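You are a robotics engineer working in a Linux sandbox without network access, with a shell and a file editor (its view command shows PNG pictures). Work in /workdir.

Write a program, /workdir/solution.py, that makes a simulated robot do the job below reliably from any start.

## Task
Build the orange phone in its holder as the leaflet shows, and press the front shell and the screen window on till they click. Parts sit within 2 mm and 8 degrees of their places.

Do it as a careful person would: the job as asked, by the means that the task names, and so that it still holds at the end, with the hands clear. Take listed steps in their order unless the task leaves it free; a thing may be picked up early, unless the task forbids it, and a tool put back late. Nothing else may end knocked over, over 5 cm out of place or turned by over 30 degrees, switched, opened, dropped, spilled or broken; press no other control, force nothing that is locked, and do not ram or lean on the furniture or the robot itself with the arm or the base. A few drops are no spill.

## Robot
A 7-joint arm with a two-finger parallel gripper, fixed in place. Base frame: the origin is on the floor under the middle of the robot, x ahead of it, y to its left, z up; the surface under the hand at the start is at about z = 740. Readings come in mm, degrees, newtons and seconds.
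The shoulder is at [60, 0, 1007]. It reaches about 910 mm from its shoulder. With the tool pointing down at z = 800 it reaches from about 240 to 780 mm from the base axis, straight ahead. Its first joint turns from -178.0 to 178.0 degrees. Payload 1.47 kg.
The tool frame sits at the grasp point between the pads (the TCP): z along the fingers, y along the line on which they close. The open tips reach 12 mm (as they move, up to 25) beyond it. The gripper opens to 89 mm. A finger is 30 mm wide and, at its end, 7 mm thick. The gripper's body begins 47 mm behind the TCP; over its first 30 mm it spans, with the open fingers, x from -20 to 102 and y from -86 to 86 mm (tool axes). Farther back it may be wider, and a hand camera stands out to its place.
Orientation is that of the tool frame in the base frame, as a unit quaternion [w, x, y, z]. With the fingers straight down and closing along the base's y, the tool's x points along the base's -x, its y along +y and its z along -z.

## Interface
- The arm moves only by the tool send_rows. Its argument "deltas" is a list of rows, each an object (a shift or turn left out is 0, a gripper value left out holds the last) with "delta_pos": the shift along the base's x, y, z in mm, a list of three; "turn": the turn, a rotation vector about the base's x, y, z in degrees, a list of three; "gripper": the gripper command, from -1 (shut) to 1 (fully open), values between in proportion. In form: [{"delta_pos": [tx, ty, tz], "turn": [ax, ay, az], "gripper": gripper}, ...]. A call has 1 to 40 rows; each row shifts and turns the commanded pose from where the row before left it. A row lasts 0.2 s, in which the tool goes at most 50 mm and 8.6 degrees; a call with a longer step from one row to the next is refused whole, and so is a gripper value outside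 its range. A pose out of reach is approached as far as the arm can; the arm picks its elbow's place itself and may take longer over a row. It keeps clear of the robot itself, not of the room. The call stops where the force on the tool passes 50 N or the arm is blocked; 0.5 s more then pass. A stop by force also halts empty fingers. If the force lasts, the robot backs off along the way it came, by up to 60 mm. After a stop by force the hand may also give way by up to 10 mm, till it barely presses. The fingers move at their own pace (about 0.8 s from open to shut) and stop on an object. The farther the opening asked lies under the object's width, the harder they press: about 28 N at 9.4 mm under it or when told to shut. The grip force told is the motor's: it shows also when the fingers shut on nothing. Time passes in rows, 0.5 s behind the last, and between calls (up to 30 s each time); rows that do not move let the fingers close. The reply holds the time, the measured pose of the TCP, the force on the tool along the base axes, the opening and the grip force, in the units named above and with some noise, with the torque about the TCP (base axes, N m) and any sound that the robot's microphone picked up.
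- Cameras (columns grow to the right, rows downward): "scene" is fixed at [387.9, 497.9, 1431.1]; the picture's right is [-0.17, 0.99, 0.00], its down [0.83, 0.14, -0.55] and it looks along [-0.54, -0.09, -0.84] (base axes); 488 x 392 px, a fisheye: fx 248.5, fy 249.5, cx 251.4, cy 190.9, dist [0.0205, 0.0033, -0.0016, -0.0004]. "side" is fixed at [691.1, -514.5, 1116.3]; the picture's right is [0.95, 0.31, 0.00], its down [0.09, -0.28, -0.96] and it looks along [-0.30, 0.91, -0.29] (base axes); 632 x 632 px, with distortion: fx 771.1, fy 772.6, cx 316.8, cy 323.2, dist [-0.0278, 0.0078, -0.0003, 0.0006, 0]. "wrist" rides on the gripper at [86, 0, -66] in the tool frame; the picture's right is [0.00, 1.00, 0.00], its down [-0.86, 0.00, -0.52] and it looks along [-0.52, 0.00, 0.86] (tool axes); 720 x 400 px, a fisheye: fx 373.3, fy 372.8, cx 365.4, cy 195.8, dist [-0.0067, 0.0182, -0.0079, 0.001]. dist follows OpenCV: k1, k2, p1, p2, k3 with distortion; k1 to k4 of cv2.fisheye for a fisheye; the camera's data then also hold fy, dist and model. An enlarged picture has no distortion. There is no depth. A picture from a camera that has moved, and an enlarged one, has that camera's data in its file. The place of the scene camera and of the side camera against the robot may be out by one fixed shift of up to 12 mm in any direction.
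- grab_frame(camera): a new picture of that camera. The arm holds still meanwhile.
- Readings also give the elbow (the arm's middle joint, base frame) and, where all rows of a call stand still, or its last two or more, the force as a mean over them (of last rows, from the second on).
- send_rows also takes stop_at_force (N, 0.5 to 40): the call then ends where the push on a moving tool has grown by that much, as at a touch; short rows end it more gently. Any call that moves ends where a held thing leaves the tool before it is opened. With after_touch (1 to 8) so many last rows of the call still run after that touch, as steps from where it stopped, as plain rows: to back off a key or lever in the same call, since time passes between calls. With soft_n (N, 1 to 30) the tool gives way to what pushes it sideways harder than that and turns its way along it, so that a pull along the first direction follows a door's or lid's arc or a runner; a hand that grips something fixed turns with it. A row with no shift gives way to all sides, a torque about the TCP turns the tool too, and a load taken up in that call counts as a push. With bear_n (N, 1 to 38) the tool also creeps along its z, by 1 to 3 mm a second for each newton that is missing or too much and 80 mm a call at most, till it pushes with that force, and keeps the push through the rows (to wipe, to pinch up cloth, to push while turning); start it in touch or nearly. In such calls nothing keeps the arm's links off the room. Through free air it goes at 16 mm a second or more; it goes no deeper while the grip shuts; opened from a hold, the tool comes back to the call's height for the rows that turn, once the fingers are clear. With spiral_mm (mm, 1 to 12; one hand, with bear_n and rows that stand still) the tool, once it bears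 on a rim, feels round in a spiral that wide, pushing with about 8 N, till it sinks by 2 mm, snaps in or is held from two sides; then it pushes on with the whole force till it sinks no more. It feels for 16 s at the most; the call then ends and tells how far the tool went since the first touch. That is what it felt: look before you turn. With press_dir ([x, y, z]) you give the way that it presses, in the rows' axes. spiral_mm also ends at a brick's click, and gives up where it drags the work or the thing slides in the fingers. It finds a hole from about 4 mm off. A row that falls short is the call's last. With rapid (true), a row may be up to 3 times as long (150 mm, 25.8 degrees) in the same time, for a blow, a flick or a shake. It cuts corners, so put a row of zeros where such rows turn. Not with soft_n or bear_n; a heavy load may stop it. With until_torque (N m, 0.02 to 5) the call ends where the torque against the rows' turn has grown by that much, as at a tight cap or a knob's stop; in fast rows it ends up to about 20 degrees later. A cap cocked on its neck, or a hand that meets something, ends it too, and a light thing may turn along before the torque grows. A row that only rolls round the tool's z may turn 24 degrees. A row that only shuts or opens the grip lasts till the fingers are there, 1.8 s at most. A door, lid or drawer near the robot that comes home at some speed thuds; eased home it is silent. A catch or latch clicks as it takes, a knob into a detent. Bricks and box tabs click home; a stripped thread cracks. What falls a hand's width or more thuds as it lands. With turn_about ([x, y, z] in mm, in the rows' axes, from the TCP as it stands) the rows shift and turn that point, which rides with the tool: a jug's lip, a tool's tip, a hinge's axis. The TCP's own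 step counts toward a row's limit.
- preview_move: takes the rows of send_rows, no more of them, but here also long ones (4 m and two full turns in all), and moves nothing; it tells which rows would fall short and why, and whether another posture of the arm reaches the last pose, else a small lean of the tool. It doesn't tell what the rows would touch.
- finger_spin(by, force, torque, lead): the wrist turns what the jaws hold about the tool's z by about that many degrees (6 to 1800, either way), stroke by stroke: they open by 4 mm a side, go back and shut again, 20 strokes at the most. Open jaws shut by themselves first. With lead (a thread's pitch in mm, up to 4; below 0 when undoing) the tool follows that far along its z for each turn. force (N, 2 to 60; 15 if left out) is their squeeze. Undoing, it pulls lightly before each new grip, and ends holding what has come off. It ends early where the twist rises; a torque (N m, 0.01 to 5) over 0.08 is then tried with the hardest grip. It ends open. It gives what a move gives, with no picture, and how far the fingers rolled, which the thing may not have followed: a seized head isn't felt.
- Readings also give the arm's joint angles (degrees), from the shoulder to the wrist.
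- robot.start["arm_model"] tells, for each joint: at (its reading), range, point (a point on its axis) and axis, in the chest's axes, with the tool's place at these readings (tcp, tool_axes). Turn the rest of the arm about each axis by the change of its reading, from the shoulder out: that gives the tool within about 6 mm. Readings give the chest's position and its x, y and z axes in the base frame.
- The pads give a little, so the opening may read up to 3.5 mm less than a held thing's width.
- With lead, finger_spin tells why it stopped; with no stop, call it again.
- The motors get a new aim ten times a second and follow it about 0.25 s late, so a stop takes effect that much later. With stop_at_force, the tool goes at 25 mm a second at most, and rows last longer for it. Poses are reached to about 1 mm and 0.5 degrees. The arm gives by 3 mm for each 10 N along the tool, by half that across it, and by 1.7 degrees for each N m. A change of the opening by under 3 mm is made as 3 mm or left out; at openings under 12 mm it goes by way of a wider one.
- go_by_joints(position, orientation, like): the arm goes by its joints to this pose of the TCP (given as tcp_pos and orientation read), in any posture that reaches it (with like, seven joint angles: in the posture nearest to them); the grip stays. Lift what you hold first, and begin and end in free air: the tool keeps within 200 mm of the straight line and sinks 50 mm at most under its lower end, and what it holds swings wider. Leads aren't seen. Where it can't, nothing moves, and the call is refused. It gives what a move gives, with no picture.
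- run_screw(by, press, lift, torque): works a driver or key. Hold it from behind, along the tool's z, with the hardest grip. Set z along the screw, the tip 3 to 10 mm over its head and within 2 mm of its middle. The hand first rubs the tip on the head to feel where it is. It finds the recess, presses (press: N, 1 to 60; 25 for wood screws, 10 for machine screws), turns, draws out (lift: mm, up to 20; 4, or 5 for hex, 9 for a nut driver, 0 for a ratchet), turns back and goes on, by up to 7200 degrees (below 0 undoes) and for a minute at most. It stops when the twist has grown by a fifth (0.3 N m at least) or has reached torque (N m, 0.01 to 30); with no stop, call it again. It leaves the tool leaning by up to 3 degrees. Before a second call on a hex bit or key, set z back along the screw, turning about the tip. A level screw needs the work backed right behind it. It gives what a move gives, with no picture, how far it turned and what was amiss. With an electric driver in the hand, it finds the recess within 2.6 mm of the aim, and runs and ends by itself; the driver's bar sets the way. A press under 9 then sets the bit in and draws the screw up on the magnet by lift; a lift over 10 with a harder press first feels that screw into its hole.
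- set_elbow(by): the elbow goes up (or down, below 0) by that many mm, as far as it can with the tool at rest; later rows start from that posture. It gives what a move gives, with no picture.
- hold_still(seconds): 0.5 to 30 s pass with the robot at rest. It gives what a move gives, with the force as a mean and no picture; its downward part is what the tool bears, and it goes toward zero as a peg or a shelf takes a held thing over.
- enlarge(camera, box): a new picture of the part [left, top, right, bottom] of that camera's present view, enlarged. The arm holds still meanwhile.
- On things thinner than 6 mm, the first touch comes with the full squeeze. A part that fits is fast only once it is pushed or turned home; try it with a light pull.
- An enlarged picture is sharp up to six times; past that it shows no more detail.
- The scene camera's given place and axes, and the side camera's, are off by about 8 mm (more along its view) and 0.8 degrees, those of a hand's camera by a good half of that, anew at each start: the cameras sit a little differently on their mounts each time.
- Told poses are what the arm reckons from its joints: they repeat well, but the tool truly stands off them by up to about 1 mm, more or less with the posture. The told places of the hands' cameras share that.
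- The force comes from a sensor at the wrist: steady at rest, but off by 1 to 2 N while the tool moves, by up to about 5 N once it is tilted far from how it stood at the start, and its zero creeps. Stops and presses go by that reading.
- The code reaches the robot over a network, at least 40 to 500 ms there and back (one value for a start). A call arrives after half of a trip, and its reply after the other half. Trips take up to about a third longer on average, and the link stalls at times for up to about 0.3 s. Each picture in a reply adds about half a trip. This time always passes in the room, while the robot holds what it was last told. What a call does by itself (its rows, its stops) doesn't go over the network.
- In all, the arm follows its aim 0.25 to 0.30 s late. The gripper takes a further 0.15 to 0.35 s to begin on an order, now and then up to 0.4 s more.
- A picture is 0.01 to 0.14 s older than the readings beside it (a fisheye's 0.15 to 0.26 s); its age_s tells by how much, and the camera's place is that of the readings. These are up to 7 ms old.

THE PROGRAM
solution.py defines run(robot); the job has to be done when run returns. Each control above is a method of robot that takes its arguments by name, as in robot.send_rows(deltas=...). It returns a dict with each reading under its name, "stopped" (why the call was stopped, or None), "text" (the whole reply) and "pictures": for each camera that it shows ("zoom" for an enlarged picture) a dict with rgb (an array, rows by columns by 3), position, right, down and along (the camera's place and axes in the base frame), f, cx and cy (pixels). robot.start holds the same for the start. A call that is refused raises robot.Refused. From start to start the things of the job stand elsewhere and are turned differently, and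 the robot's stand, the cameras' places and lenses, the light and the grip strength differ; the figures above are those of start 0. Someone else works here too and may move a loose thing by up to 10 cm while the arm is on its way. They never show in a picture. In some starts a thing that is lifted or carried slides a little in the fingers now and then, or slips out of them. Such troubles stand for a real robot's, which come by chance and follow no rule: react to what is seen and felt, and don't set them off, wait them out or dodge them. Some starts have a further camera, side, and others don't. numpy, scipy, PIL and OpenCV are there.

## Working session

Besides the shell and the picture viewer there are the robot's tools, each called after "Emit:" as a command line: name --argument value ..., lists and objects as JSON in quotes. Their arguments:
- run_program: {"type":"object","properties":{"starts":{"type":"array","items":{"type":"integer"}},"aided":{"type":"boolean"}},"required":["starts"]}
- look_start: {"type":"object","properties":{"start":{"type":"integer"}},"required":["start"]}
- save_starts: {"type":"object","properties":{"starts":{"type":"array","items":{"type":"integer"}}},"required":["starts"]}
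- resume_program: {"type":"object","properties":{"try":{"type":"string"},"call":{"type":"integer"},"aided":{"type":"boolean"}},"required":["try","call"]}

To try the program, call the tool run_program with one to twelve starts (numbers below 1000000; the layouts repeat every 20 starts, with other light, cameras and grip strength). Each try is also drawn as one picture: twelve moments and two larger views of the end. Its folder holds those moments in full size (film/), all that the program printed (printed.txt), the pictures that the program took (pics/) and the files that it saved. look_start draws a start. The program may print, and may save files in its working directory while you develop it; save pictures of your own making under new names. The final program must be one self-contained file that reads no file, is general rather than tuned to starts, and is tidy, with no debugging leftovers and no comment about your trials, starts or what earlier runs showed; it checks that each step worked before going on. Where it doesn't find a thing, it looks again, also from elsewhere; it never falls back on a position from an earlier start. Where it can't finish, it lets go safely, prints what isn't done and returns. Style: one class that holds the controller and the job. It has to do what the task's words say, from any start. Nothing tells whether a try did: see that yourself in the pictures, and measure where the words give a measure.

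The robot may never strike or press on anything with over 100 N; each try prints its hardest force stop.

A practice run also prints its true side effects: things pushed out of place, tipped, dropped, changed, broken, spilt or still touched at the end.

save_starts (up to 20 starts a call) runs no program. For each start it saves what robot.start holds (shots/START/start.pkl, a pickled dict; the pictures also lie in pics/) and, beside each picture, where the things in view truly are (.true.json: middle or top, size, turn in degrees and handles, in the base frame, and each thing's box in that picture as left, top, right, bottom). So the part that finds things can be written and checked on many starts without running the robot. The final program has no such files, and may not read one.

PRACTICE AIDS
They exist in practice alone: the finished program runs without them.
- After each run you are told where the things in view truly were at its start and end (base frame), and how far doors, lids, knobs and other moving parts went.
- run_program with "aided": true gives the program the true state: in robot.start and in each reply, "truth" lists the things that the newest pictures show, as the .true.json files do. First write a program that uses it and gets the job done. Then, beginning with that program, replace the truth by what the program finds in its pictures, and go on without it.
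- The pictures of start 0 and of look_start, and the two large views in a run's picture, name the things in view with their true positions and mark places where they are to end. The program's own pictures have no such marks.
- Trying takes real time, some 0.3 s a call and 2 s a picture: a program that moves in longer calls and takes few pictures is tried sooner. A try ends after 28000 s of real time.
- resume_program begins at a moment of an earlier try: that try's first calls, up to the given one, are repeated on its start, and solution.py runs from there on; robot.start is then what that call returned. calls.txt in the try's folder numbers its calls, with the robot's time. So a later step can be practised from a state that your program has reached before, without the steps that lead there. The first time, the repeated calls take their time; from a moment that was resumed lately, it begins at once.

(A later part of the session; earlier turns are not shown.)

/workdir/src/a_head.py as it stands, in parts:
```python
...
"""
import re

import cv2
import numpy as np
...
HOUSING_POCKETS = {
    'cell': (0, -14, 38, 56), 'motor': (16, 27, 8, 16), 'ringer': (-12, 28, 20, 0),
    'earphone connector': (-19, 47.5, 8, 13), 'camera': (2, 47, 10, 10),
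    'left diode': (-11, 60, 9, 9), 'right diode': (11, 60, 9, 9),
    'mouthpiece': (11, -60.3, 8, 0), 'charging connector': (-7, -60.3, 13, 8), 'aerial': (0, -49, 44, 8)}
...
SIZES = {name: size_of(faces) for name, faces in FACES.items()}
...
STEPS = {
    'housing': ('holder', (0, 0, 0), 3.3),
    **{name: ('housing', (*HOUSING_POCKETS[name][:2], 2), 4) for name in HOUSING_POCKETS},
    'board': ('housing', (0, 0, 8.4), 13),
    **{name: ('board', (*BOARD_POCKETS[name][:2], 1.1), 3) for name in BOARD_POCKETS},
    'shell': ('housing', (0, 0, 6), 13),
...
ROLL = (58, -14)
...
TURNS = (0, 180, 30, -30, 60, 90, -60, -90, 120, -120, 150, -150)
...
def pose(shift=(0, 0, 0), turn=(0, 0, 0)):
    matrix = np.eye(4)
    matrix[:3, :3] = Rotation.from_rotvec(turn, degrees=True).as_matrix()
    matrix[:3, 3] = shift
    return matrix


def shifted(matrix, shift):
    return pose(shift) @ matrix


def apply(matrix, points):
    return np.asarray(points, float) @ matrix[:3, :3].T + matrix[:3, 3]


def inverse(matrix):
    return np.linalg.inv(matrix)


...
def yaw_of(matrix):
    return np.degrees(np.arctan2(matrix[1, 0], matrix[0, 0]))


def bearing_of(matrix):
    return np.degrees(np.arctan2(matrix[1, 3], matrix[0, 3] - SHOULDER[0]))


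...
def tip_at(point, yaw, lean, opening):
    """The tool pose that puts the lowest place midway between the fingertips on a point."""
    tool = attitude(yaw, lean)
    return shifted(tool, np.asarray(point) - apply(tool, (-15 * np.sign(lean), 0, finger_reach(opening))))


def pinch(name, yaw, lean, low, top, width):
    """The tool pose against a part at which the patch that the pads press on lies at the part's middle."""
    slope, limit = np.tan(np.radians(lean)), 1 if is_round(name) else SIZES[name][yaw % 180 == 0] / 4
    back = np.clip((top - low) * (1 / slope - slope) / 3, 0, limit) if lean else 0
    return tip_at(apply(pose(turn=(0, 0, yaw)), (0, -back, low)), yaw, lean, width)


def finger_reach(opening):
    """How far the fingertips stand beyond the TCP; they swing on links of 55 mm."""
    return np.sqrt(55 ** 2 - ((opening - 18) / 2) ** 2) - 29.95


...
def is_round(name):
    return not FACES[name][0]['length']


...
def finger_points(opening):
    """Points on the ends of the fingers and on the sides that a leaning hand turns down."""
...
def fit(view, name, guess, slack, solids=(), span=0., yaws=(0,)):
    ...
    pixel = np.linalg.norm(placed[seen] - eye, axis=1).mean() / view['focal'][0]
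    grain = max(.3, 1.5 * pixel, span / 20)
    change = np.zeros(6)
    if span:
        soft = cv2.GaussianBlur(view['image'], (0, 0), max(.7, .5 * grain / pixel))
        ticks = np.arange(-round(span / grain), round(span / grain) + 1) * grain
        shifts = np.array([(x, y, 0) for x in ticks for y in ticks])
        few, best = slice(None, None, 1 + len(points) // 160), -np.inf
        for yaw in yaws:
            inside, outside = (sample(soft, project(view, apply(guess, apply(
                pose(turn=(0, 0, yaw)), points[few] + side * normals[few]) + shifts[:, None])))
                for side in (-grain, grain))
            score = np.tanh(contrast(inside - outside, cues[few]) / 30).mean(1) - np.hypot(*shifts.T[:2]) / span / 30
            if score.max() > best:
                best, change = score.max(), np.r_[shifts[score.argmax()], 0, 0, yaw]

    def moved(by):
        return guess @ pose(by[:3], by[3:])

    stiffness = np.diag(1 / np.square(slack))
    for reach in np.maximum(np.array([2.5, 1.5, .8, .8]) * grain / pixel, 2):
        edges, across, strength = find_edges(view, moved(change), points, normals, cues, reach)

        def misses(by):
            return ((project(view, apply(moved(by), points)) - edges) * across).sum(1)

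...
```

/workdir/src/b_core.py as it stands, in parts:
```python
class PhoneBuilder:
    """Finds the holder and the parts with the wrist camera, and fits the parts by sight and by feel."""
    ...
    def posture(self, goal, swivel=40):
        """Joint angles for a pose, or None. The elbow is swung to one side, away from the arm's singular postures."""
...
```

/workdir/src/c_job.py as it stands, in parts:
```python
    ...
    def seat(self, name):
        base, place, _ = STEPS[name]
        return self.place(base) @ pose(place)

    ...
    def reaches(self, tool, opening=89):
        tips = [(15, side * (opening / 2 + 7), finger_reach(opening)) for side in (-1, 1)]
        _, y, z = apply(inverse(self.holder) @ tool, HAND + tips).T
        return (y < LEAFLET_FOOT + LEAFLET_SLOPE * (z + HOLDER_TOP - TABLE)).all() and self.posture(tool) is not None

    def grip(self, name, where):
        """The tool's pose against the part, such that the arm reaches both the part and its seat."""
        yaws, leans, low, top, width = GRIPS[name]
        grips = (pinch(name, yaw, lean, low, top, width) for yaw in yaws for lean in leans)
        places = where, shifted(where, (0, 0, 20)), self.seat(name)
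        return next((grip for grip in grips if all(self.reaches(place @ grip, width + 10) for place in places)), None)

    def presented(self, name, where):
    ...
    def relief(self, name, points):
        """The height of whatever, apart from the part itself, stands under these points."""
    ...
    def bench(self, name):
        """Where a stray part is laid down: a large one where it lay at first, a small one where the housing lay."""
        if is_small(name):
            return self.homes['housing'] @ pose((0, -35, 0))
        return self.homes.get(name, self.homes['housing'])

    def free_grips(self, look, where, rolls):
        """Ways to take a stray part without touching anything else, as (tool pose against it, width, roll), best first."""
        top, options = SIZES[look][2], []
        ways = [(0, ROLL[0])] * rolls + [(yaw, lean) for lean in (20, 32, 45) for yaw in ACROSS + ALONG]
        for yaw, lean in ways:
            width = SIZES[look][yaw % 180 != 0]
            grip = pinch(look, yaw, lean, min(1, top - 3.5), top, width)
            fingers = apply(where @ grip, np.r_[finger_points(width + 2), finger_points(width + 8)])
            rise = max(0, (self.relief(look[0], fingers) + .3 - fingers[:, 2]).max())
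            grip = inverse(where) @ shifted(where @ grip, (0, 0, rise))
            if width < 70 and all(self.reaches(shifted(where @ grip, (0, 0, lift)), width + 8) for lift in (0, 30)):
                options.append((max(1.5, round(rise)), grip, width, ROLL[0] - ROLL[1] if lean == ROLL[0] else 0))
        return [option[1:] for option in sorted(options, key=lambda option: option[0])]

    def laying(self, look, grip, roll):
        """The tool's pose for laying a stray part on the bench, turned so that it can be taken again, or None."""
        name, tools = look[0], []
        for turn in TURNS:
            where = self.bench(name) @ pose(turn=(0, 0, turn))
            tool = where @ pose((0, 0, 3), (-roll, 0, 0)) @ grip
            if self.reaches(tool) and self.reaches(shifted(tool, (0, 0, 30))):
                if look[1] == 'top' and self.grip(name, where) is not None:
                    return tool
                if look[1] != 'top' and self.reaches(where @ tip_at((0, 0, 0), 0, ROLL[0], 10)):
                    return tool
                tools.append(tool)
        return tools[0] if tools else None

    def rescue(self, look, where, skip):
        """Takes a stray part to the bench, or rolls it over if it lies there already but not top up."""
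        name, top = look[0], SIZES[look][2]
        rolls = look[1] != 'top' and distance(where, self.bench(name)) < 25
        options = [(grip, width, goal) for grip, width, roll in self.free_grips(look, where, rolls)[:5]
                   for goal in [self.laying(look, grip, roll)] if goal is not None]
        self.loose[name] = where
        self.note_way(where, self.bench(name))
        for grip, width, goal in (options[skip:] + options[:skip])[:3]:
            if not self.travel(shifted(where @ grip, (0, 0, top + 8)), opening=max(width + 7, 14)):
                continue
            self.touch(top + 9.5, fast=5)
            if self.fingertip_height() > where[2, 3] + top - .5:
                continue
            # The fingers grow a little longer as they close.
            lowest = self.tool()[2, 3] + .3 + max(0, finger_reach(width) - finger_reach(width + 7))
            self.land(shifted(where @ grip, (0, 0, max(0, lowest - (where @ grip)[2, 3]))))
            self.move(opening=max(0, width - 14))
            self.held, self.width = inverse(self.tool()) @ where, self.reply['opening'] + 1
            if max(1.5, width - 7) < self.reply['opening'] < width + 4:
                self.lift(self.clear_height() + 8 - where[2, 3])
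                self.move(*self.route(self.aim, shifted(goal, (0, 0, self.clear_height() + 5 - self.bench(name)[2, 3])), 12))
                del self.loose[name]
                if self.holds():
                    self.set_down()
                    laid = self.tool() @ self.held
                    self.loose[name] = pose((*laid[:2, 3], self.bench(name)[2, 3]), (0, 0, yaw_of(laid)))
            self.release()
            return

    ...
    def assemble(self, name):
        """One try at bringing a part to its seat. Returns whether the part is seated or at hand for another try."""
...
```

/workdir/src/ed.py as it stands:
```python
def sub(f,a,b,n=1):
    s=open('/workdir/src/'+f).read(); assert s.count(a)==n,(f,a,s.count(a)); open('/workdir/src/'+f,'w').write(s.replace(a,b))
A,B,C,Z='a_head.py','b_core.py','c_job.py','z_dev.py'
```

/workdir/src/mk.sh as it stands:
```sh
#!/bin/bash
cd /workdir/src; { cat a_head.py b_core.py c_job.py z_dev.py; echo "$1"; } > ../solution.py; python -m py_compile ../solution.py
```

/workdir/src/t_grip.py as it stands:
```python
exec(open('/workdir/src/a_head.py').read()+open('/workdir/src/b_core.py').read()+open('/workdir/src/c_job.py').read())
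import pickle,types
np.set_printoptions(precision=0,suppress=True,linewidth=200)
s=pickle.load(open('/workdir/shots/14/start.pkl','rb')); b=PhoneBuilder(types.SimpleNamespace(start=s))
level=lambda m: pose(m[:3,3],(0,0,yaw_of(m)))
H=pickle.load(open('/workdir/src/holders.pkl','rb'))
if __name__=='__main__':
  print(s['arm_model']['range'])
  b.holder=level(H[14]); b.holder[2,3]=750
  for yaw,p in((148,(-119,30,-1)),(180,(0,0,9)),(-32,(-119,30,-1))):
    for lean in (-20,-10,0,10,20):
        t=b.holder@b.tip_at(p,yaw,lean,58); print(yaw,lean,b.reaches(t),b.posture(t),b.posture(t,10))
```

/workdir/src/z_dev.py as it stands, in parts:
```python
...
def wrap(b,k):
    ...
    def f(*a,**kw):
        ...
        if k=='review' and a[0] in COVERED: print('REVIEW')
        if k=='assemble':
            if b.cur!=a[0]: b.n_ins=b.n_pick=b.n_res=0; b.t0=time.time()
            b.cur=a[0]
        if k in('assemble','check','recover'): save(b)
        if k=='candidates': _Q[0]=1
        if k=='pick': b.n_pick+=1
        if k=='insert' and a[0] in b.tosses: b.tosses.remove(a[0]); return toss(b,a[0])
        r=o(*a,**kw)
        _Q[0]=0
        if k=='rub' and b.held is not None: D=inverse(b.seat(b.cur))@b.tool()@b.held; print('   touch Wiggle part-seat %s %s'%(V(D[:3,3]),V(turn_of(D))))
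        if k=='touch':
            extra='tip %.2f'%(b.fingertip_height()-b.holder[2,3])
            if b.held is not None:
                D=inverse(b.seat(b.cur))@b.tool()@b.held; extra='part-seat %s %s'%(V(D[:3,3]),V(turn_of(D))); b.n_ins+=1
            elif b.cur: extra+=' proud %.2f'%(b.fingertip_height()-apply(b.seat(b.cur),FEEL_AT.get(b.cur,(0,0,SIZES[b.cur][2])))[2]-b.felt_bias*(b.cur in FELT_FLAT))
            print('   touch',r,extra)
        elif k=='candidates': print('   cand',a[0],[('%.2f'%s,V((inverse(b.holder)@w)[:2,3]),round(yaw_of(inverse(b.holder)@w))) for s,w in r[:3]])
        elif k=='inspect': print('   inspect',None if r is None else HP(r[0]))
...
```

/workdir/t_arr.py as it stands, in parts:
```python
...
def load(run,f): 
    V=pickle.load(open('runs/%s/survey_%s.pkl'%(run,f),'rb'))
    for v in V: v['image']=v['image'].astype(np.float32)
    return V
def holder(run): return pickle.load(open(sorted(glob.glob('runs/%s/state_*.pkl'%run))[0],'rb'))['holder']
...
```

View /workdir/v/a.png

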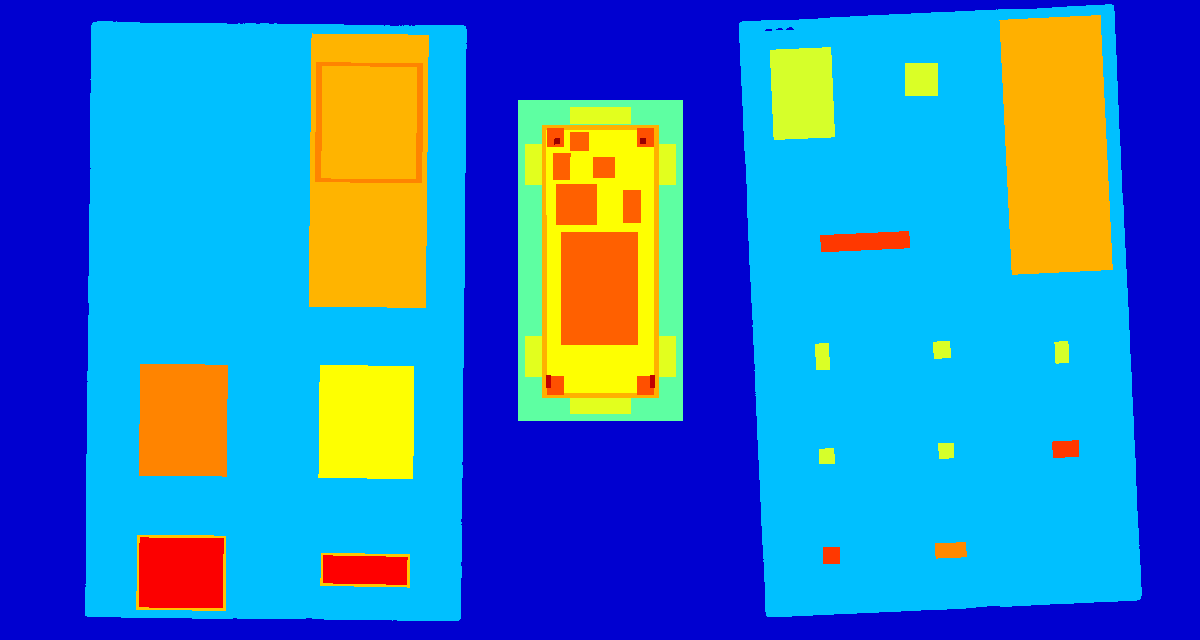

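```bash
cd /workdir/src; cat > e6.py <<'EOF'
from ed import *
s=open('c_job.py').read()
a=s.index("    def free_grips"); b=s.index("    def rescue")
s=s[:a]+'''    def free_grips(self, look, where, rolls):
        """Ways to take a stray part past what stands round it, as (tool pose against it, width, roll), best first."""
        across, along, top = SIZES[look]
        options = []
        for yaw, lean in [(0, ROLL[0])] * rolls + [(yaw, lean) for lean in (20, 32, 45, 10) for yaw in range(0, 360, 15)]:
            sine, cosine = abs(np.sin(np.radians(yaw))), abs(np.cos(np.radians(yaw)))
            width = across if is_round(look) else across * cosine + along * sine
            askew = width - (across if is_round(look) or cosine > sine else along)
            if width < 70 and askew < 8:
                tool = where @ tip_at((0, 0, min(1, top - 3.5)), yaw, lean, width)
                fingers = apply(tool, np.r_[finger_points(width + 2), finger_points(width + 8)])
                rise = max(0, (self.relief(look[0], fingers) + .3 - fingers[:, 2]).max())
                options.append((max(1.5, rise) + min(abs(askew), 2), shifted(tool, (0, 0, rise)), width, lean))
        for _, tool, width, lean in sorted(options, key=lambda option: round(option[0], 1)):
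            if self.reaches(tool, width + 8) and self.reaches(shifted(tool, (0, 0, 30)), width + 8):
                yield inverse(where) @ tool, width, (ROLL[0] - ROLL[1]) * (lean == ROLL[0])

    def laying(self, look, grip, roll):
        """The tool's pose for laying a stray part on the bench, turned so that it can be taken again, or None."""
        name, tools = look[0], []
        for turn in TURNS:
            where = self.bench(name) @ pose(turn=(0, 0, turn))
            tool = where @ pose((0, 0, 3), (-roll, 0, 0)) @ grip
            if self.reaches(tool) and self.reaches(shifted(tool, (0, 0, 30))):
                if look[1] == 'top' and self.grip(name, where) is not None:
                    return tool
                if look[1] != 'top' and all(self.reaches(where @ tip_at((0, 0, 15), yaw, ROLL[0], 10)) for yaw in (-12, 12)):
                    return tool
                tools.append(tool)
        return tools[0] if tools else None

'''+s[b:]
open('c_job.py','w').write(s)
sub(C,"for grip, width, roll in self.free_grips(look, where, rolls)[:5]","for grip, width, roll in islice(self.free_grips(look, where, rolls), 5)")
sub(A,"import re\n","import re\nfrom itertools import islice\n")
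sub(A,'''1 if is_round(name) else SIZES[name][yaw % 180 == 0] / 4
    back = np.clip((top - low) * (1 / slope - slope) / 3, 0, limit) if lean else 0
''','''XX
''')
s=open('a_head.py').read(); a=s.index("def pinch"); b=s.index("def finger_reach"); open('a_head.py','w').write(s[:a]+s[b:])
sub(C,'''        grips = (pinch(name, yaw, lean, low, top, width) for yaw in yaws for lean in leans)
        places = where, shifted(where, (0, 0, 20)), self.seat(name)
        return next((grip for grip in grips if all(self.reaches(place @ grip, width + 10) for place in places)), None)
''','''        for yaw in yaws:
            for lean in leans:
                # The middle of the patch that the pads press on should lie at the middle of the part.
                slope = np.tan(np.radians(lean))
                back = 1 if is_round(name) else (top - low) * (1 / slope - slope) / 3 if lean else 0
                grip = tip_at(apply(pose(turn=(0, 0, yaw)), (0, -back, low)), yaw, lean, width)
                if all(self.reaches(place @ grip, width + 10) for place in (where, shifted(where, (0, 0, 20)), self.seat(name))):
                    return grip
        return None
''')
sub(Z,"        r=o(*a,**kw)\n","        r=o(*a,**kw)\n        if k=='free_grips': r=list(islice(r,5))\n")
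EOF
python e6.py; sed -i 's/G=b.free_grips(look,w,look\[1\]==.side.);/G=list(islice(b.free_grips(look,w,look[1]=="side"),6));/; /^X,Y=/d; /^R=np/d; /^cv2.imw/d; /^for n,w in b.homes/d' t_rel.py; python t_rel.py
cat > t_bench.py <<'EOF'
exec(open('/workdir/src/t_grip.py').read().split("if __name__")[0])
T=pickle.load(open('/workdir/src/truth.pkl','rb'))
for L in range(20):
    b.holder=level(H[L]); b.holder[2,3]=750; b.fitted={k:np.eye(4) for k in('housing','board','shell')}; b.elbow_side=-1 if bearing_of(b.holder)>0 else 1
    b.homes={'housing':level(T[L]['housing'])}
    g=tip_at((0,0,1),0,58,8); t=b.laying(('motor','back'),g,72); R=inverse(b.bench('motor'))@t
    ok=[b.reaches(shifted(b.bench('motor')@tip_at((0,0,1),yaw_of(R)-90+d,58,8),(0,0,z)),16) for d in(-12,0,12) for z in (0,30)]
    j0,j1=b.posture(b.bench('motor')@tip_at((0,0,1),yaw_of(R)-90,58,8)),b.posture(t)
    print(L,round(yaw_of(R)-90),all(ok),j0,j1)
EOF
python t_bench.py
```

```text
True 18 38.43114471435547
['housing', 'cell', 'motor', 'ringer', 'earphone connector', 'camera', 'left diode']
1.4083492755889893 [(-45, 20, '0.5', 0), (-30, 20, '0.5', 0), (-45, 32, '0.5', 0), (-45, 10, '1.9', 0), (-30, 10, '2.3', 0), (-60, 10, '2.6', 0)]
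[-202.3   12.6   28.2] 20.000387748369587 1.4505980014801025
[48.  15.6 -9.9] 1.5712218284606934
1.5051329135894775 [(-90, 20, '4.4', 0), (-90, 32, '4.4', 0), (0, 45, '4.4', 0), (90, 45, '4.4', 0), (-90, 45, '4.4', 0), (-90, 10, '4.4', 0)]
[-202.1   11.1   31.9] 20.000573941078304 1.5137286186218262
[17.2 43.1  3.1] 1.5705721378326416
1.6384689807891846 [(0, 20, '1.0', 0), (90, 20, '1.0', 0), (-180, 20, '1.0', 0), (-90, 20, '1.0', 0), (0, 32, '1.0', 0), (90, 32, '1.0', 0)]
[-204.9   16.    28.6] 19.99972939075843 1.7204270362854004
[-207.7   11.2   -3.9] 1.8331611156463623
0 0 True [ -11.   45.   66.  151. -154.   62.  133.] [ 10.  50.  57. 102. -40.  67.  39.]
1 90 True [ -13.   53.   54.  119.   23.   43. -124.] [ 12.  47.  61. 113. -61.  66. -31.]
2 -30 True [ -13.   44.   68.  154. -145.   71.  137.] [ -1.  49.  59. 109. -40.  64.  46.]
3 60 True [  -9.   58.   49.  104.   40.   28. -119.] [ 28.  64.  46.  64. -52.  80. -32.]
4 60 True [  68.   44.  -69.  151.  122.   86. -148.] [ 81.  46. -63. 118.  39.  57. -63.]
5 60 True [  55.   44.  -68.  148.  113.   90. -152.] [ 78.  45. -65. 123.  39.  55. -70.]
6 60 True [  44.   45.  -66.  143.  103.   94. -156.] [ 77.  44. -67. 126.  39.  51. -78.]
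7 -30 True [ -10.   49.   59.  133. -141.   64.  131.] [  6.  59.  48.  77. -36.  74.  41.]
8 30 False [  93.   43.  -71.  162.  156.   67. -136.] [ 75.  46. -63. 117.  42.  62. -43.]
9 90 True [ -11.   57.   50.  105.   20.   50. -120.] [ 13.  50.  57. 103. -61.  67. -38.]
10 60 True [  -8.   58.   49.  104.   42.   27. -120.] [ 28.  65.  45.  61. -51.  81. -31.]
11 90 True [ -19.   54.   53.  117.   20.   47. -123.] [  4.  46.  63. 116. -63.  65. -33.]
12 90 True [   1.   62.   47.   93.   21.   51. -117.] [ 27.  57.  50.  85. -58.  71. -42.]
13 90 True [ -13.   59.   48.   99.   15.   59. -121.] [  5.  49.  59. 108. -63.  65. -43.]
14 -30 True [  -2.   47.   62.  139. -133.   74.  137.] [  4.  53.  53.  94. -36.  67.  51.]
15 -30 True [ -14.   45.   66.  147. -133.   77.  140.] [-12.  50.  57. 105. -38.  63.  53.]
16 90 True [   2.   61.   47.   96.   22.   50. -117.] [ 28.  55.  51.  88. -58.  71. -41.]
17 90 True [ -20.   56.   51.  110.   16.   55. -123.] [ -2.  46.  63. 116. -64.  64. -39.]
18 0 True [   3.   47.   61.  139. -150.   59.  130.] [ 25.  56.  50.  85. -38.  72.  36.]
19 90 True [  -5.   53.   54.  119.   30.   37. -124.] [ 24.  50.  58. 105. -59.  68. -28.]
```

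```bash
cd /workdir/src; cat >> z_dev.py <<'EOF'
def only(b):
    need=set(b.tosses)|{'housing'}|set(EXTRA)
    if need&{'earpiece','screen','number pad','call keys','shell','window'}: need.add('board')
    if 'window' in need: need.add('shell')
    for name in STEPS:
        for i in range(3):
            if name in need and name not in b.fitted and not b.assemble(name): return
EXTRA=[]
def short(): PhoneBuilder.finish=only
SMALL=[n for n in HOUSING_POCKETS if n!='cell']
EOF
./mk.sh "short(); TOSS=lambda g:[str(x) for x in g.choice(SMALL,3,replace=False)]"
```

```text
(no output)
```

Emit:
run_program --starts '[1000,1003,1004,1009,1011,1014]' --aided true

```text
start 1000: the program ran to its end; ended at 225 s after 96 calls; force stops 0; side effects: none; picture: runs/026_start1000/film.png
truly, at the start (base frame, mm): rear housing middle [343.0, 436.0, 752.0], turned -47.0 degrees; phone cell middle [580.0, 249.0, 756.0], turned -44.0 degrees; ringer middle [626.0, 210.0, 756.0], turned -44.0 degrees; vibrator motor middle [491.0, 152.0, 756.0], turned -44.0 degrees; rear camera middle [534.0, 110.0, 756.0], turned -44.0 degrees; torch diode middle [456.0, 117.0, 756.0], turned -44.0 degrees; torch diode middle [499.0, 75.0, 756.0], turned -44.0 degrees; earphone connector middle [574.0, 66.0, 756.0], turned -44.0 degrees; aerial strip middle [547.0, 176.0, 756.0], turned -44.0 degrees; charging connector middle [540.0, 31.0, 756.0], turned -44.0 degrees; mouthpiece capsule middle [421.0, 81.0, 756.0], turned -44.0 degrees; main board middle [648.0, 138.0, 754.0], turned -44.0 degrees; phone screen middle [251.0, 350.0, 755.0], turned -47.0 degrees; earpiece middle [464.0, 39.0, 755.0], turned -44.0 degrees; call key strip middle [261.0, 232.0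, 757.0], turned -47.0 degrees; number pad middle [195.0, 297.0, 757.0], turned -47.0 degrees
truly, at the end (base frame, mm): rear housing middle [462.0, 264.0, 756.0], turned -45.0 degrees; phone cell middle [580.0, 249.0, 756.0], turned -44.0 degrees; ringer middle [542.0, 263.0, 747.0], turned -75.0 degrees; vibrator motor middle [491.0, 152.0, 756.0], turned -44.0 degrees; rear camera middle [534.0, 110.0, 756.0], turned -44.0 degrees; torch diode middle [456.0, 117.0, 756.0], turned -44.0 degrees; torch diode middle [499.0, 75.0, 756.0], turned -44.0 degrees; earphone connector middle [574.0, 66.0, 756.0], turned -44.0 degrees; aerial strip middle [547.0, 176.0, 756.0], turned -44.0 degrees; charging connector middle [540.0, 31.0, 756.0], turned -44.0 degrees; mouthpiece capsule middle [421.0, 81.0, 756.0], turned -44.0 degrees; main board middle [648.0, 138.0, 754.0], turned -44.0 degrees; phone screen middle [251.0, 350.0, 755.0], turned -47.0 degrees; earpiece middle [464.0, 39.0, 755.0], turned -44.0 degrees; call key strip middle [261.0, 232.0, 757.0], turned -47.0 degrees; number pad middle [195.0, 297.0, 757.0], turned -47.0 degrees
toss CRASH      ~~~~^^^^^^^^^^^^^
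  File "solution.py", line 1245, in free_grips
    for yaw, lean in [(0, ROLL[0])] * rolls + [(yaw, lean) for lean in (20, 32, 45, 10) for yaw in range(0, 360, 15)]:
                     ~~~~~~~~~~~~~~~^~~~~~~
TypeError: can't multiply sequence by non-int of type 'numpy.bool'
 | fitted 1

start 1003: the program ran to its end; ended at 479 s after 205 calls; force stops 0; side effects: none; picture: runs/026_start1003/film.png
truly, at the start (base frame, mm): rear housing middle [519.0, 483.0, 752.0], turned -45.0 degrees; phone cell middle [769.0, 294.0, 756.0], turned -47.0 degrees; ringer middle [813.0, 253.0, 756.0], turned -47.0 degrees; vibrator motor middle [676.0, 200.0, 756.0], turned -47.0 degrees; rear camera middle [717.0, 157.0, 756.0], turned -47.0 degrees; torch diode middle [640.0, 166.0, 756.0], turned -47.0 degrees; torch diode middle [681.0, 122.0, 756.0], turned -47.0 degrees; earphone connector middle [756.0, 110.0, 756.0], turned -47.0 degrees; aerial strip middle [733.0, 221.0, 756.0], turned -47.0 degrees; charging connector middle [721.0, 77.0, 756.0], turned -47.0 degrees; mouthpiece capsule middle [604.0, 131.0, 756.0], turned -47.0 degrees; main board middle [833.0, 180.0, 754.0], turned -47.0 degrees; phone screen middle [430.0, 393.0, 755.0], turned -45.0 degrees; earpiece middle [645.0, 88.0, 755.0], turned -47.0 degrees; call key strip middle [444.0, 276.0, 757.0], turned -45.0 degrees; number pad middle [376.0, 338.0, 757.0], turned -45.0 degrees
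truly, at the end (base frame, mm): rear housing middle [639.0, 300.0, 756.0], turned -45.0 degrees; phone cell middle [769.0, 294.0, 756.0], turned -47.0 degrees; ringer middle [813.0, 253.0, 756.0], turned -47.0 degrees; vibrator motor middle [676.0, 200.0, 756.0], turned -47.0 degrees; rear camera middle [718.0, 156.0, 756.0], turned -46.0 degrees; torch diode middle [640.0, 166.0, 756.0], turned -47.0 degrees; torch diode middle [689.0, 335.0, 755.0], turned -46.0 degrees; earphone connector middle [756.0, 110.0, 756.0], turned -47.0 degrees; aerial strip middle [733.0, 221.0, 756.0], turned -47.0 degrees; charging connector middle [650.0, 234.0, 744.0], turned -123.0 degrees; mouthpiece capsule middle [604.0, 131.0, 756.0], turned -47.0 degrees; main board middle [833.0, 180.0, 754.0], turned -47.0 degrees; phone screen middle [430.0, 393.0, 755.0], turned -45.0 degrees; earpiece middle [645.0, 88.0, 755.0], turned -47.0 degrees; call key strip middle [444.0, 276.0, 757.0], turned -45.0 degrees; number pad middle [376.0, 338.0, 757.0], turned -45.0 degrees
toss right d:2/3R2 toss CRASH      ~~~~^^^^^^^^^^^^^
  File "solution.py", line 1245, in free_grips
    for yaw, lean in [(0, ROLL[0])] * rolls + [(yaw, lean) for lean in (20, 32, 45, 10) for yaw in range(0, 360, 15)]:
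                     ~~~~~~~~~~~~~~~^~~~~~~
TypeError: can't multiply sequence by non-int of type 'numpy.bool'
 | fitted 2

start 1004: the program ran to its end; ended at 259 s after 105 calls; force stops 0; side effects: none; picture: runs/026_start1004/film.png
truly, at the start (base frame, mm): rear housing middle [514.0, 128.0, 752.0], turned -92.0 degrees; phone cell middle [538.0, -200.0, 756.0], turned -85.0 degrees; ringer middle [548.0, -259.0, 756.0], turned -85.0 degrees; vibrator motor middle [407.0, -216.0, 756.0], turned -85.0 degrees; rear camera middle [413.0, -275.0, 756.0], turned -85.0 degrees; torch diode middle [357.0, -220.0, 756.0], turned -85.0 degrees; torch diode middle [363.0, -280.0, 756.0], turned -85.0 degrees; earphone connector middle [414.0, -335.0, 756.0], turned -85.0 degrees; aerial strip middle [465.0, -235.0, 756.0], turned -85.0 degrees; charging connector middle [366.0, -340.0, 756.0], turned -85.0 degrees; mouthpiece capsule middle [308.0, -224.0, 756.0], turned -85.0 degrees; main board middle [518.0, -328.0, 754.0], turned -85.0 degrees; phone screen middle [388.0, 132.0, 755.0], turned -92.0 degrees; earpiece middle [313.0, -284.0, 755.0], turned -85.0 degrees; call key strip middle [311.0, 43.0, 757.0], turned -92.0 degrees; number pad middle [311.0, 135.0, 757.0], turned -92.0 degrees
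truly, at the end (base frame, mm): rear housing middle [464.0, -90.0, 756.0], turned -90.0 degrees; phone cell middle [539.0, -200.0, 756.0], turned -85.0 degrees; ringer middle [546.0, -273.0, 753.0], turned -75.0 degrees; vibrator motor middle [408.0, -216.0, 756.0], turned -85.0 degrees; rear camera middle [413.0, -275.0, 756.0], turned -85.0 degrees; torch diode middle [358.0, -220.0, 756.0], turned -85.0 degrees; torch diode middle [363.0, -280.0, 756.0], turned -85.0 degrees; earphone connector middle [414.0, -335.0, 756.0], turned -85.0 degrees; aerial strip middle [465.0, -235.0, 756.0], turned -85.0 degrees; charging connector middle [366.0, -340.0, 756.0], turned -85.0 degrees; mouthpiece capsule middle [308.0, -224.0, 756.0], turned -85.0 degrees; main board middle [518.0, -328.0, 754.0], turned -85.0 degrees; phone screen middle [388.0, 132.0, 755.0], turned -92.0 degrees; earpiece middle [313.0, -284.0, 755.0], turned -85.0 degrees; call key strip middle [311.0, 43.0, 757.0], turned -92.0 degrees; number pad middle [311.0, 135.0, 757.0], turned -92.0 degrees
CRASH      ~~~~^^^^^^^^^^^^^
  File "solution.py", line 1245, in free_grips
    for yaw, lean in [(0, ROLL[0])] * rolls + [(yaw, lean) for lean in (20, 32, 45, 10) for yaw in range(0, 360, 15)]:
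                     ~~~~~~~~~~~~~~~^~~~~~~
TypeError: can't multiply sequence by non-int of type 'numpy.bool'
 | fitted 1

start 1009: the program ran to its end; ended at 952 s after 383 calls; force stops 0; side effects: none; picture: runs/026_start1009/film.png
truly, at the start (base frame, mm): rear housing middle [421.0, 448.0, 752.0], turned -47.0 degrees; phone cell middle [648.0, 251.0, 756.0], turned -44.0 degrees; ringer middle [694.0, 212.0, 756.0], turned -44.0 degrees; vibrator motor middle [560.0, 153.0, 756.0], turned -44.0 degrees; rear camera middle [603.0, 112.0, 756.0], turned -44.0 degrees; torch diode middle [525.0, 117.0, 756.0], turned -44.0 degrees; torch diode middle [568.0, 76.0, 756.0], turned -44.0 degrees; earphone connector middle [643.0, 67.0, 756.0], turned -44.0 degrees; aerial strip middle [616.0, 177.0, 756.0], turned -44.0 degrees; charging connector middle [610.0, 32.0, 756.0], turned -44.0 degrees; mouthpiece capsule middle [490.0, 81.0, 756.0], turned -44.0 degrees; main board middle [717.0, 140.0, 754.0], turned -44.0 degrees; phone screen middle [329.0, 361.0, 755.0], turned -47.0 degrees; earpiece middle [533.0, 40.0, 755.0], turned -44.0 degrees; call key strip middle [339.0, 244.0, 757.0], turned -47.0 degrees; number pad middle [273.0, 308.0, 757.0], turned -47.0 degrees
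truly, at the end (base frame, mm): rear housing middle [533.0, 264.0, 756.0], turned -45.0 degrees; phone cell middle [648.0, 251.0, 756.0], turned -44.0 degrees; ringer middle [694.0, 212.0, 756.0], turned -44.0 degrees; vibrator motor middle [560.0, 153.0, 756.0], turned -44.0 degrees; rear camera middle [603.0, 112.0, 756.0], turned -44.0 degrees; torch diode middle [395.0, 424.0, 749.0], turned 134.0 degrees; torch diode middle [395.0, 424.0, 755.0], turned -47.0 degrees; earphone connector middle [554.0, 311.0, 755.0], turned -44.0 degrees; aerial strip middle [616.0, 177.0, 756.0], turned -44.0 degrees; charging connector middle [610.0, 33.0, 756.0], turned -44.0 degrees; mouthpiece capsule middle [490.0, 81.0, 756.0], turned -44.0 degrees; main board middle [717.0, 141.0, 754.0], turned -44.0 degrees; phone screen middle [329.0, 361.0, 755.0], turned -47.0 degrees; earpiece middle [533.0, 40.0, 755.0], turned -44.0 degrees; call key strip middle [339.0, 244.0, 757.0], turned -47.0 degrees; number pad middle [273.0, 308.0, 757.0], turned -47.0 degrees
toss earphon:2/3R2 toss toss CRASH      ~~~~^^^^^^^^^^^^^
  File "solution.py", line 1245, in free_grips
    for yaw, lean in [(0, ROLL[0])] * rolls + [(yaw, lean) for lean in (20, 32, 45, 10) for yaw in range(0, 360, 15)]:
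                     ~~~~~~~~~~~~~~~^~~~~~~
TypeError: can't multiply sequence by non-int of type 'numpy.bool'
 | fitted 2

start 1011: the program ran to its end; ended at 414 s after 178 calls; force stops 0; side effects: none; picture: runs/026_start1011/film.png
truly, at the start (base frame, mm): rear housing middle [384.0, 409.0, 752.0], turned -46.0 degrees; phone cell middle [629.0, 217.0, 756.0], turned -42.0 degrees; ringer middle [676.0, 180.0, 756.0], turned -42.0 degrees; vibrator motor middle [543.0, 117.0, 756.0], turned -42.0 degrees; rear camera middle [588.0, 77.0, 756.0], turned -42.0 degrees; torch diode middle [510.0, 80.0, 756.0], turned -42.0 degrees; torch diode middle [554.0, 40.0, 756.0], turned -42.0 degrees; earphone connector middle [629.0, 33.0, 756.0], turned -42.0 degrees; aerial strip middle [599.0, 142.0, 756.0], turned -42.0 degrees; charging connector middle [597.0, -2.0, 756.0], turned -42.0 degrees; mouthpiece capsule middle [476.0, 43.0, 756.0], turned -42.0 degrees; main board middle [701.0, 109.0, 754.0], turned -42.0 degrees; phone screen middle [294.0, 321.0, 755.0], turned -46.0 degrees; earpiece middle [520.0, 3.0, 755.0], turned -42.0 degrees; call key strip middle [305.0, 203.0, 757.0], turned -46.0 degrees; number pad middle [239.0, 267.0, 757.0], turned -46.0 degrees
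truly, at the end (base frame, mm): rear housing middle [498.0, 229.0, 756.0], turned -45.0 degrees; phone cell middle [629.0, 217.0, 756.0], turned -42.0 degrees; ringer middle [682.0, 156.0, 749.0], turned 143.0 degrees; vibrator motor middle [528.0, 237.0, 755.0], turned 134.0 degrees; rear camera middle [588.0, 77.0, 756.0], turned -42.0 degrees; torch diode middle [510.0, 80.0, 756.0], turned -42.0 degrees; torch diode middle [554.0, 40.0, 756.0], turned -42.0 degrees; earphone connector middle [629.0, 33.0, 756.0], turned -42.0 degrees; aerial strip middle [599.0, 142.0, 756.0], turned -42.0 degrees; charging connector middle [597.0, -2.0, 756.0], turned -42.0 degrees; mouthpiece capsule middle [476.0, 43.0, 756.0], turned -42.0 degrees; main board middle [701.0, 109.0, 754.0], turned -42.0 degrees; phone screen middle [294.0, 321.0, 755.0], turned -46.0 degrees; earpiece middle [520.0, 3.0, 755.0], turned -42.0 degrees; call key strip middle [305.0, 203.0, 757.0], turned -46.0 degrees; number pad middle [239.0, 267.0, 757.0], turned -46.0 degrees
toss motor:2/2R1 toss CRASH      ~~~~^^^^^^^^^^^^^
  File "solution.py", line 1245, in free_grips
    for yaw, lean in [(0, ROLL[0])] * rolls + [(yaw, lean) for lean in (20, 32, 45, 10) for yaw in range(0, 360, 15)]:
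                     ~~~~~~~~~~~~~~~^~~~~~~
TypeError: can't multiply sequence by non-int of type 'numpy.bool'
 | fitted 2

start 1014: the program ran to its end; ended at 745 s after 301 calls; force stops 0; side effects: none; picture: runs/026_start1014/film.png
truly, at the start (base frame, mm): rear housing middle [435.0, 418.0, 752.0], turned -44.0 degrees; phone cell middle [700.0, 215.0, 756.0], turned -50.0 degrees; ringer middle [742.0, 172.0, 756.0], turned -50.0 degrees; vibrator motor middle [601.0, 128.0, 756.0], turned -50.0 degrees; rear camera middle [640.0, 82.0, 756.0], turned -50.0 degrees; torch diode middle [563.0, 96.0, 756.0], turned -50.0 degrees; torch diode middle [601.0, 50.0, 756.0], turned -50.0 degrees; earphone connector middle [675.0, 33.0, 756.0], turned -50.0 degrees; aerial strip middle [660.0, 145.0, 756.0], turned -50.0 degrees; charging connector middle [638.0, 2.0, 756.0], turned -50.0 degrees; mouthpiece capsule middle [524.0, 64.0, 756.0], turned -50.0 degrees; main board middle [756.0, 98.0, 754.0], turned -50.0 degrees; phone screen middle [347.0, 328.0, 755.0], turned -44.0 degrees; earpiece middle [563.0, 18.0, 755.0], turned -50.0 degrees; call key strip middle [362.0, 210.0, 757.0], turned -44.0 degrees; number pad middle [294.0, 272.0, 757.0], turned -44.0 degrees
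truly, at the end (base frame, mm): rear housing middle [568.0, 229.0, 756.0], turned -45.0 degrees; phone cell middle [700.0, 215.0, 756.0], turned -50.0 degrees; ringer middle [742.0, 172.0, 756.0], turned -50.0 degrees; vibrator motor middle [601.0, 128.0, 756.0], turned -50.0 degrees; rear camera middle [640.0, 82.0, 756.0], turned -50.0 degrees; torch diode middle [563.0, 96.0, 756.0], turned -50.0 degrees; torch diode middle [601.0, 50.0, 756.0], turned -50.0 degrees; earphone connector middle [588.0, 276.0, 755.0], turned -44.0 degrees; aerial strip middle [534.0, 194.0, 755.0], turned -45.0 degrees; charging connector middle [521.0, 191.0, 755.0], turned -45.0 degrees; mouthpiece capsule middle [524.0, 64.0, 756.0], turned -50.0 degrees; main board middle [756.0, 98.0, 754.0], turned -50.0 degrees; phone screen middle [347.0, 328.0, 755.0], turned -44.0 degrees; earpiece middle [563.0, 18.0, 755.0], turned -50.0 degrees; call key strip middle [362.0, 210.0, 757.0], turned -44.0 degrees; number pad middle [294.0, 272.0, 757.0], turned -44.0 degrees
toss earphon:2/2R1 toss chargin:2/2R1 toss aerial:2/2R1 | fitted 4
```

```bash
cd /workdir; cat > rl.sh <<'EOF'
#!/bin/bash
# recovery lines of a run
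grep -v "^      \|state\|fit#\|cand \|^INSPECT\|^RELEASE\|^PICK\|^INSERT\|^CHECK" runs/$1/log.txt | awk '/TRUE/{t=$0; next} {if(t!="" && ($0 ~ /recognise|inspect/)){print t}; t=""; print}' | sed -n "/${2:-TOSS\|RECOVER}/,\$p" | sed 's/\.[0-9][0-9]\]/]/g; s/\(\.[0-9]\)[0-9]/\1/g' | cut -c1-170
EOF
chmod +x rl.sh; ./rl.sh 026_start1009 | head -120
```

```text
TOSS earphone connector [118.8 -21.7 0] 25
RECOVER earphone connector
   arrivals#94 ['[117.4 -21]']
EXAMINE [117.3 -21.5 -4][-0.0 -0.0 0] 3.5
   TRUE [117.3 -22.0 -1] yaw -46 tilt 0 [746.0, 752.0]
   recognise 0.8 top [117.4 -22.3 -5][-0.0 -0.0 -46]
   examine ('top', '[117.4 -22.4 -3][-0.0 -0.0 -46]')
RESCUE ('earphone connector', 'top') [117.4 -22.4 -3][-0.0 -0.0 -46] 0
   grips [(-180, 20, '1.0'), (-180, 10, '1.0'), (-90, 10, '1.0'), (-90, 20, '3.1'), (-105, 20, '1.0')]
   touch False tip -4.1 proud -12.1
   touch True part-seat [-191.5 -31.2 -5] [-0.0 -0.1 -1]
EXAMINE [-210.2 16.2 -4][-0.0 -0.0 -1] 8
   TRUE [-210.6 15.6 -1] yaw -1 tilt 0 [746.0, 752.0]
   recognise 1.1 top [-211.0 16.3 -5][-0.0 -0.0 -1]
   examine ('top', '[-211.0 16.2 -5][-0.0 -0.0 -1]')
   recover True
=> earphone connector False off  picks 1 touches 1 t=312 real 198
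ASSEMBLE earphone connector
   TRUE [-171.9 -46.0 -1] yaw -0 tilt 0 [746.0, 752.0]
   inspect None
RECOVER earphone connector
EXAMINE [-211.0 16.2 -4][-0.0 -0.0 -1] 8
   TRUE [-171.9 -46.0 -1] yaw -0 tilt 0 [746.0, 752.0]
   recognise 0.0 back [-211.1 16.1 -4][-0.0 -0.0 -52]
   examine None
   arrivals#133 ['[-171.1 -45]']
EXAMINE [-170.7 -44.5 -4][-0.0 -0.0 0] 3.5
   TRUE [-171.9 -46.0 -1] yaw -0 tilt 0 [746.0, 752.0]
   recognise 1.1 top [-171.7 -45.8 -5][-0.0 -0.0 0]
   examine ('top', '[-171.7 -45.8 -3][-0.0 -0.0 0]')
RESCUE ('earphone connector', 'top') [-171.7 -45.8 -3][-0.0 -0.0 0] 0
   grips [(0, 20, '1.0'), (-180, 20, '1.0'), (-90, 20, '1.0'), (0, 32, '1.0'), (90, 32, '1.0')]
   touch False tip -3.6 proud -11.6
   touch True part-seat [-191.4 -31.7 -5] [-0.3 0.1 -1]
EXAMINE [-210.1 15.8 -4][-0.0 -0.0 -1] 8
   TRUE [-210.6 15.6 -1] yaw -1 tilt 0 [746.0, 752.0]
   recognise 1.1 top [-209.9 15.5 -5][-0.0 -0.0 -1]
   examine ('top', '[-209.9 15.6 -2][-0.0 -0.0 -1]')
   recover True
=> earphone connector False off  picks 1 touches 2 t=394 real 325
ASSEMBLE earphone connector
   TRUE [-210.6 15.6 -1] yaw -1 tilt 0 [746.0, 752.0]
   inspect [-210.1 15.4 -4][-0.0 -0.0 -1]
   touch True tip -4.0 proud -12.0
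   pick True low 3.3 lean 30 dz 0
   touch False part-seat [-0.0 0.2 0] [0.2 0.2 -0]
   insert True
   touch True tip 7.5 proud -0.4
   check True
=> earphone connector True off [-0.0 0] picks 2 touches 3 t=449 real 413
ASSEMBLE left diode
   TRUE [157.3 -109.0 5] yaw 1 tilt 0 [753.0, 759.0]
   inspect [97.2 -109.8 1][-0.0 -0.0 1]
   touch True tip -4.4 proud -12.4
   pick True low 1.6 lean 30 dz 0
TOSS left diode [-23.7 47.3 0] 0
RECOVER left diode
   arrivals#207 ['[-49.2 5]', '[99.8 -112]']
EXAMINE [-50.4 6.3 -10][-0.0 0.0 -0] 3.5
   TRUE [157.3 -109.0 5] yaw 1 tilt 0 [753.0, 759.0]
   recognise 1.3 top [-51.6 6.3 -10][-0.0 0.0 34]
   examine ('top', '[-51.6 6.2 -9][-0.0 0.0 34]')
RESCUE ('left diode', 'top') [-51.6 6.2 -9][-0.0 0.0 34] 0
   grips [(90, 10, '3.8'), (30, 20, '1.3'), (45, 20, '1.0'), (60, 20, '1.0'), (75, 20, '1.0')]
   touch False tip -6.5 proud -14.5
EXAMINE [-51.6 6.2 -9][-0.0 0.0 34] 8
   TRUE [157.3 -109.0 5] yaw 1 tilt 0 [753.0, 759.0]
   recognise 1.3 top [-49.8 3.8 -10][-0.0 0.0 34]
   examine ('top', '[-49.8 3.8 -11][-0.0 0.0 34]')
RESCUE ('left diode', 'top') [-49.8 3.8 -11][-0.0 0.0 34] 0
   grips [(45, 20, '1.0'), (60, 20, '1.0'), (75, 20, '2.0'), (45, 32, '1.2'), (60, 32, '1.0')]
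   touch True tip -10.5 proud -18.5
   touch True part-seat [-199.6 -43.7 -7] [-0.2 -0.1 -1]
EXAMINE [-210.7 16.2 -4][-0.0 0.0 -1] 8
   TRUE [157.3 -109.0 5] yaw 1 tilt 0 [753.0, 759.0]
   recognise 1.3 top [-210.7 15.9 -4][-0.0 0.0 -1]
   examine ('top', '[-210.7 15.9 -5][-0.0 0.0 -1]')
   recover True
=> left diode False off  picks 1 touches 1 t=616 real 236
ASSEMBLE left diode
   TRUE [157.3 -109.0 5] yaw 1 tilt 0 [753.0, 759.0]
   inspect None
RECOVER left diode
EXAMINE [-210.7 15.9 -4][-0.0 0.0 -1] 8
   TRUE [157.3 -109.0 5] yaw 1 tilt 0 [753.0, 759.0]
   recognise 1.3 top [-210.7 16.2 -4][-0.0 0.0 -1]
   examine ('top', '[-210.7 16.2 -3][-0.0 0.0 -1]')
RESCUE ('left diode', 'top') [-210.7 16.2 -3][-0.0 0.0 -1] 0
   grips [(0, 20, '1.0'), (90, 20, '1.0'), (-180, 20, '1.0'), (-90, 20, '1.0'), (0, 32, '1.0')]
   touch False tip -4.1 proud -12.1
   touch True part-seat [-199.4 -44.2 -5] [-0.0 0.0 -1]
EXAMINE [-210.5 15.8 -4][-0.0 0.0 -1] 8
   TRUE [157.3 -109.0 5] yaw 1 tilt 0 [753.0, 759.0]
   recognise 1.3 top [-210.5 16.2 -4][-0.0 0.0 -1]
   examine ('top', '[-210.5 16.1 -4][-0.0 0.0 -1]')
   recover True
=> left diode False off  picks 1 touches 2 t=692 real 342
ASSEMBLE left diode
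   TRUE [157.3 -109.0 5] yaw 1 tilt 0 [753.0, 759.0]
   inspect None
RECOVER left diode
EXAMINE [-210.5 16.1 -4][-0.0 0.0 -1] 8
   TRUE [157.3 -109.0 5] yaw 1 tilt 0 [753.0, 759.0]
   recognise 1.3 top [-210.4 16.2 -4][-0.0 0.0 -1]
   examine ('top', '[-210.4 16.1 -4][-0.0 0.0 -1]')
RESCUE ('left diode', 'top') [-210.4 16.1 -4][-0.0 0.0 -1] 0
   grips [(0, 20, '1.0'), (90, 20, '1.0'), (-180, 20, '1.0'), (-90, 20, '1.0'), (0, 32, '1.0')]
   touch False tip -4.3 proud -12.3
   touch True part-seat [-199.0 -43.8 -6] [-0.0 0.0 -1]
EXAMINE [-210.0 16.2 -4][-0.0 0.0 -1] 8
   TRUE [157.3 -109.0 5] yaw 1 tilt 0 [753.0, 759.0]
   recognise 1.3 top [-211.0 16.6 -4][-0.0 0.0 -1]
   examine ('top', '[-211.0 16.4 -5][-0.0 0.0 -1]')
   recover True
=> left diode False off  picks 1 touches 3 t=758 real 439
ASSEMBLE right diode
   TRUE [157.3 -109.0 5] yaw 1 tilt 0 [753.0, 759.0]
   inspect [157.5 -108.7 2][-0.0 -0.0 1]
   touch True tip -4.3 proud -12.3
   pick True low 2.0 lean 30 dz 0
```

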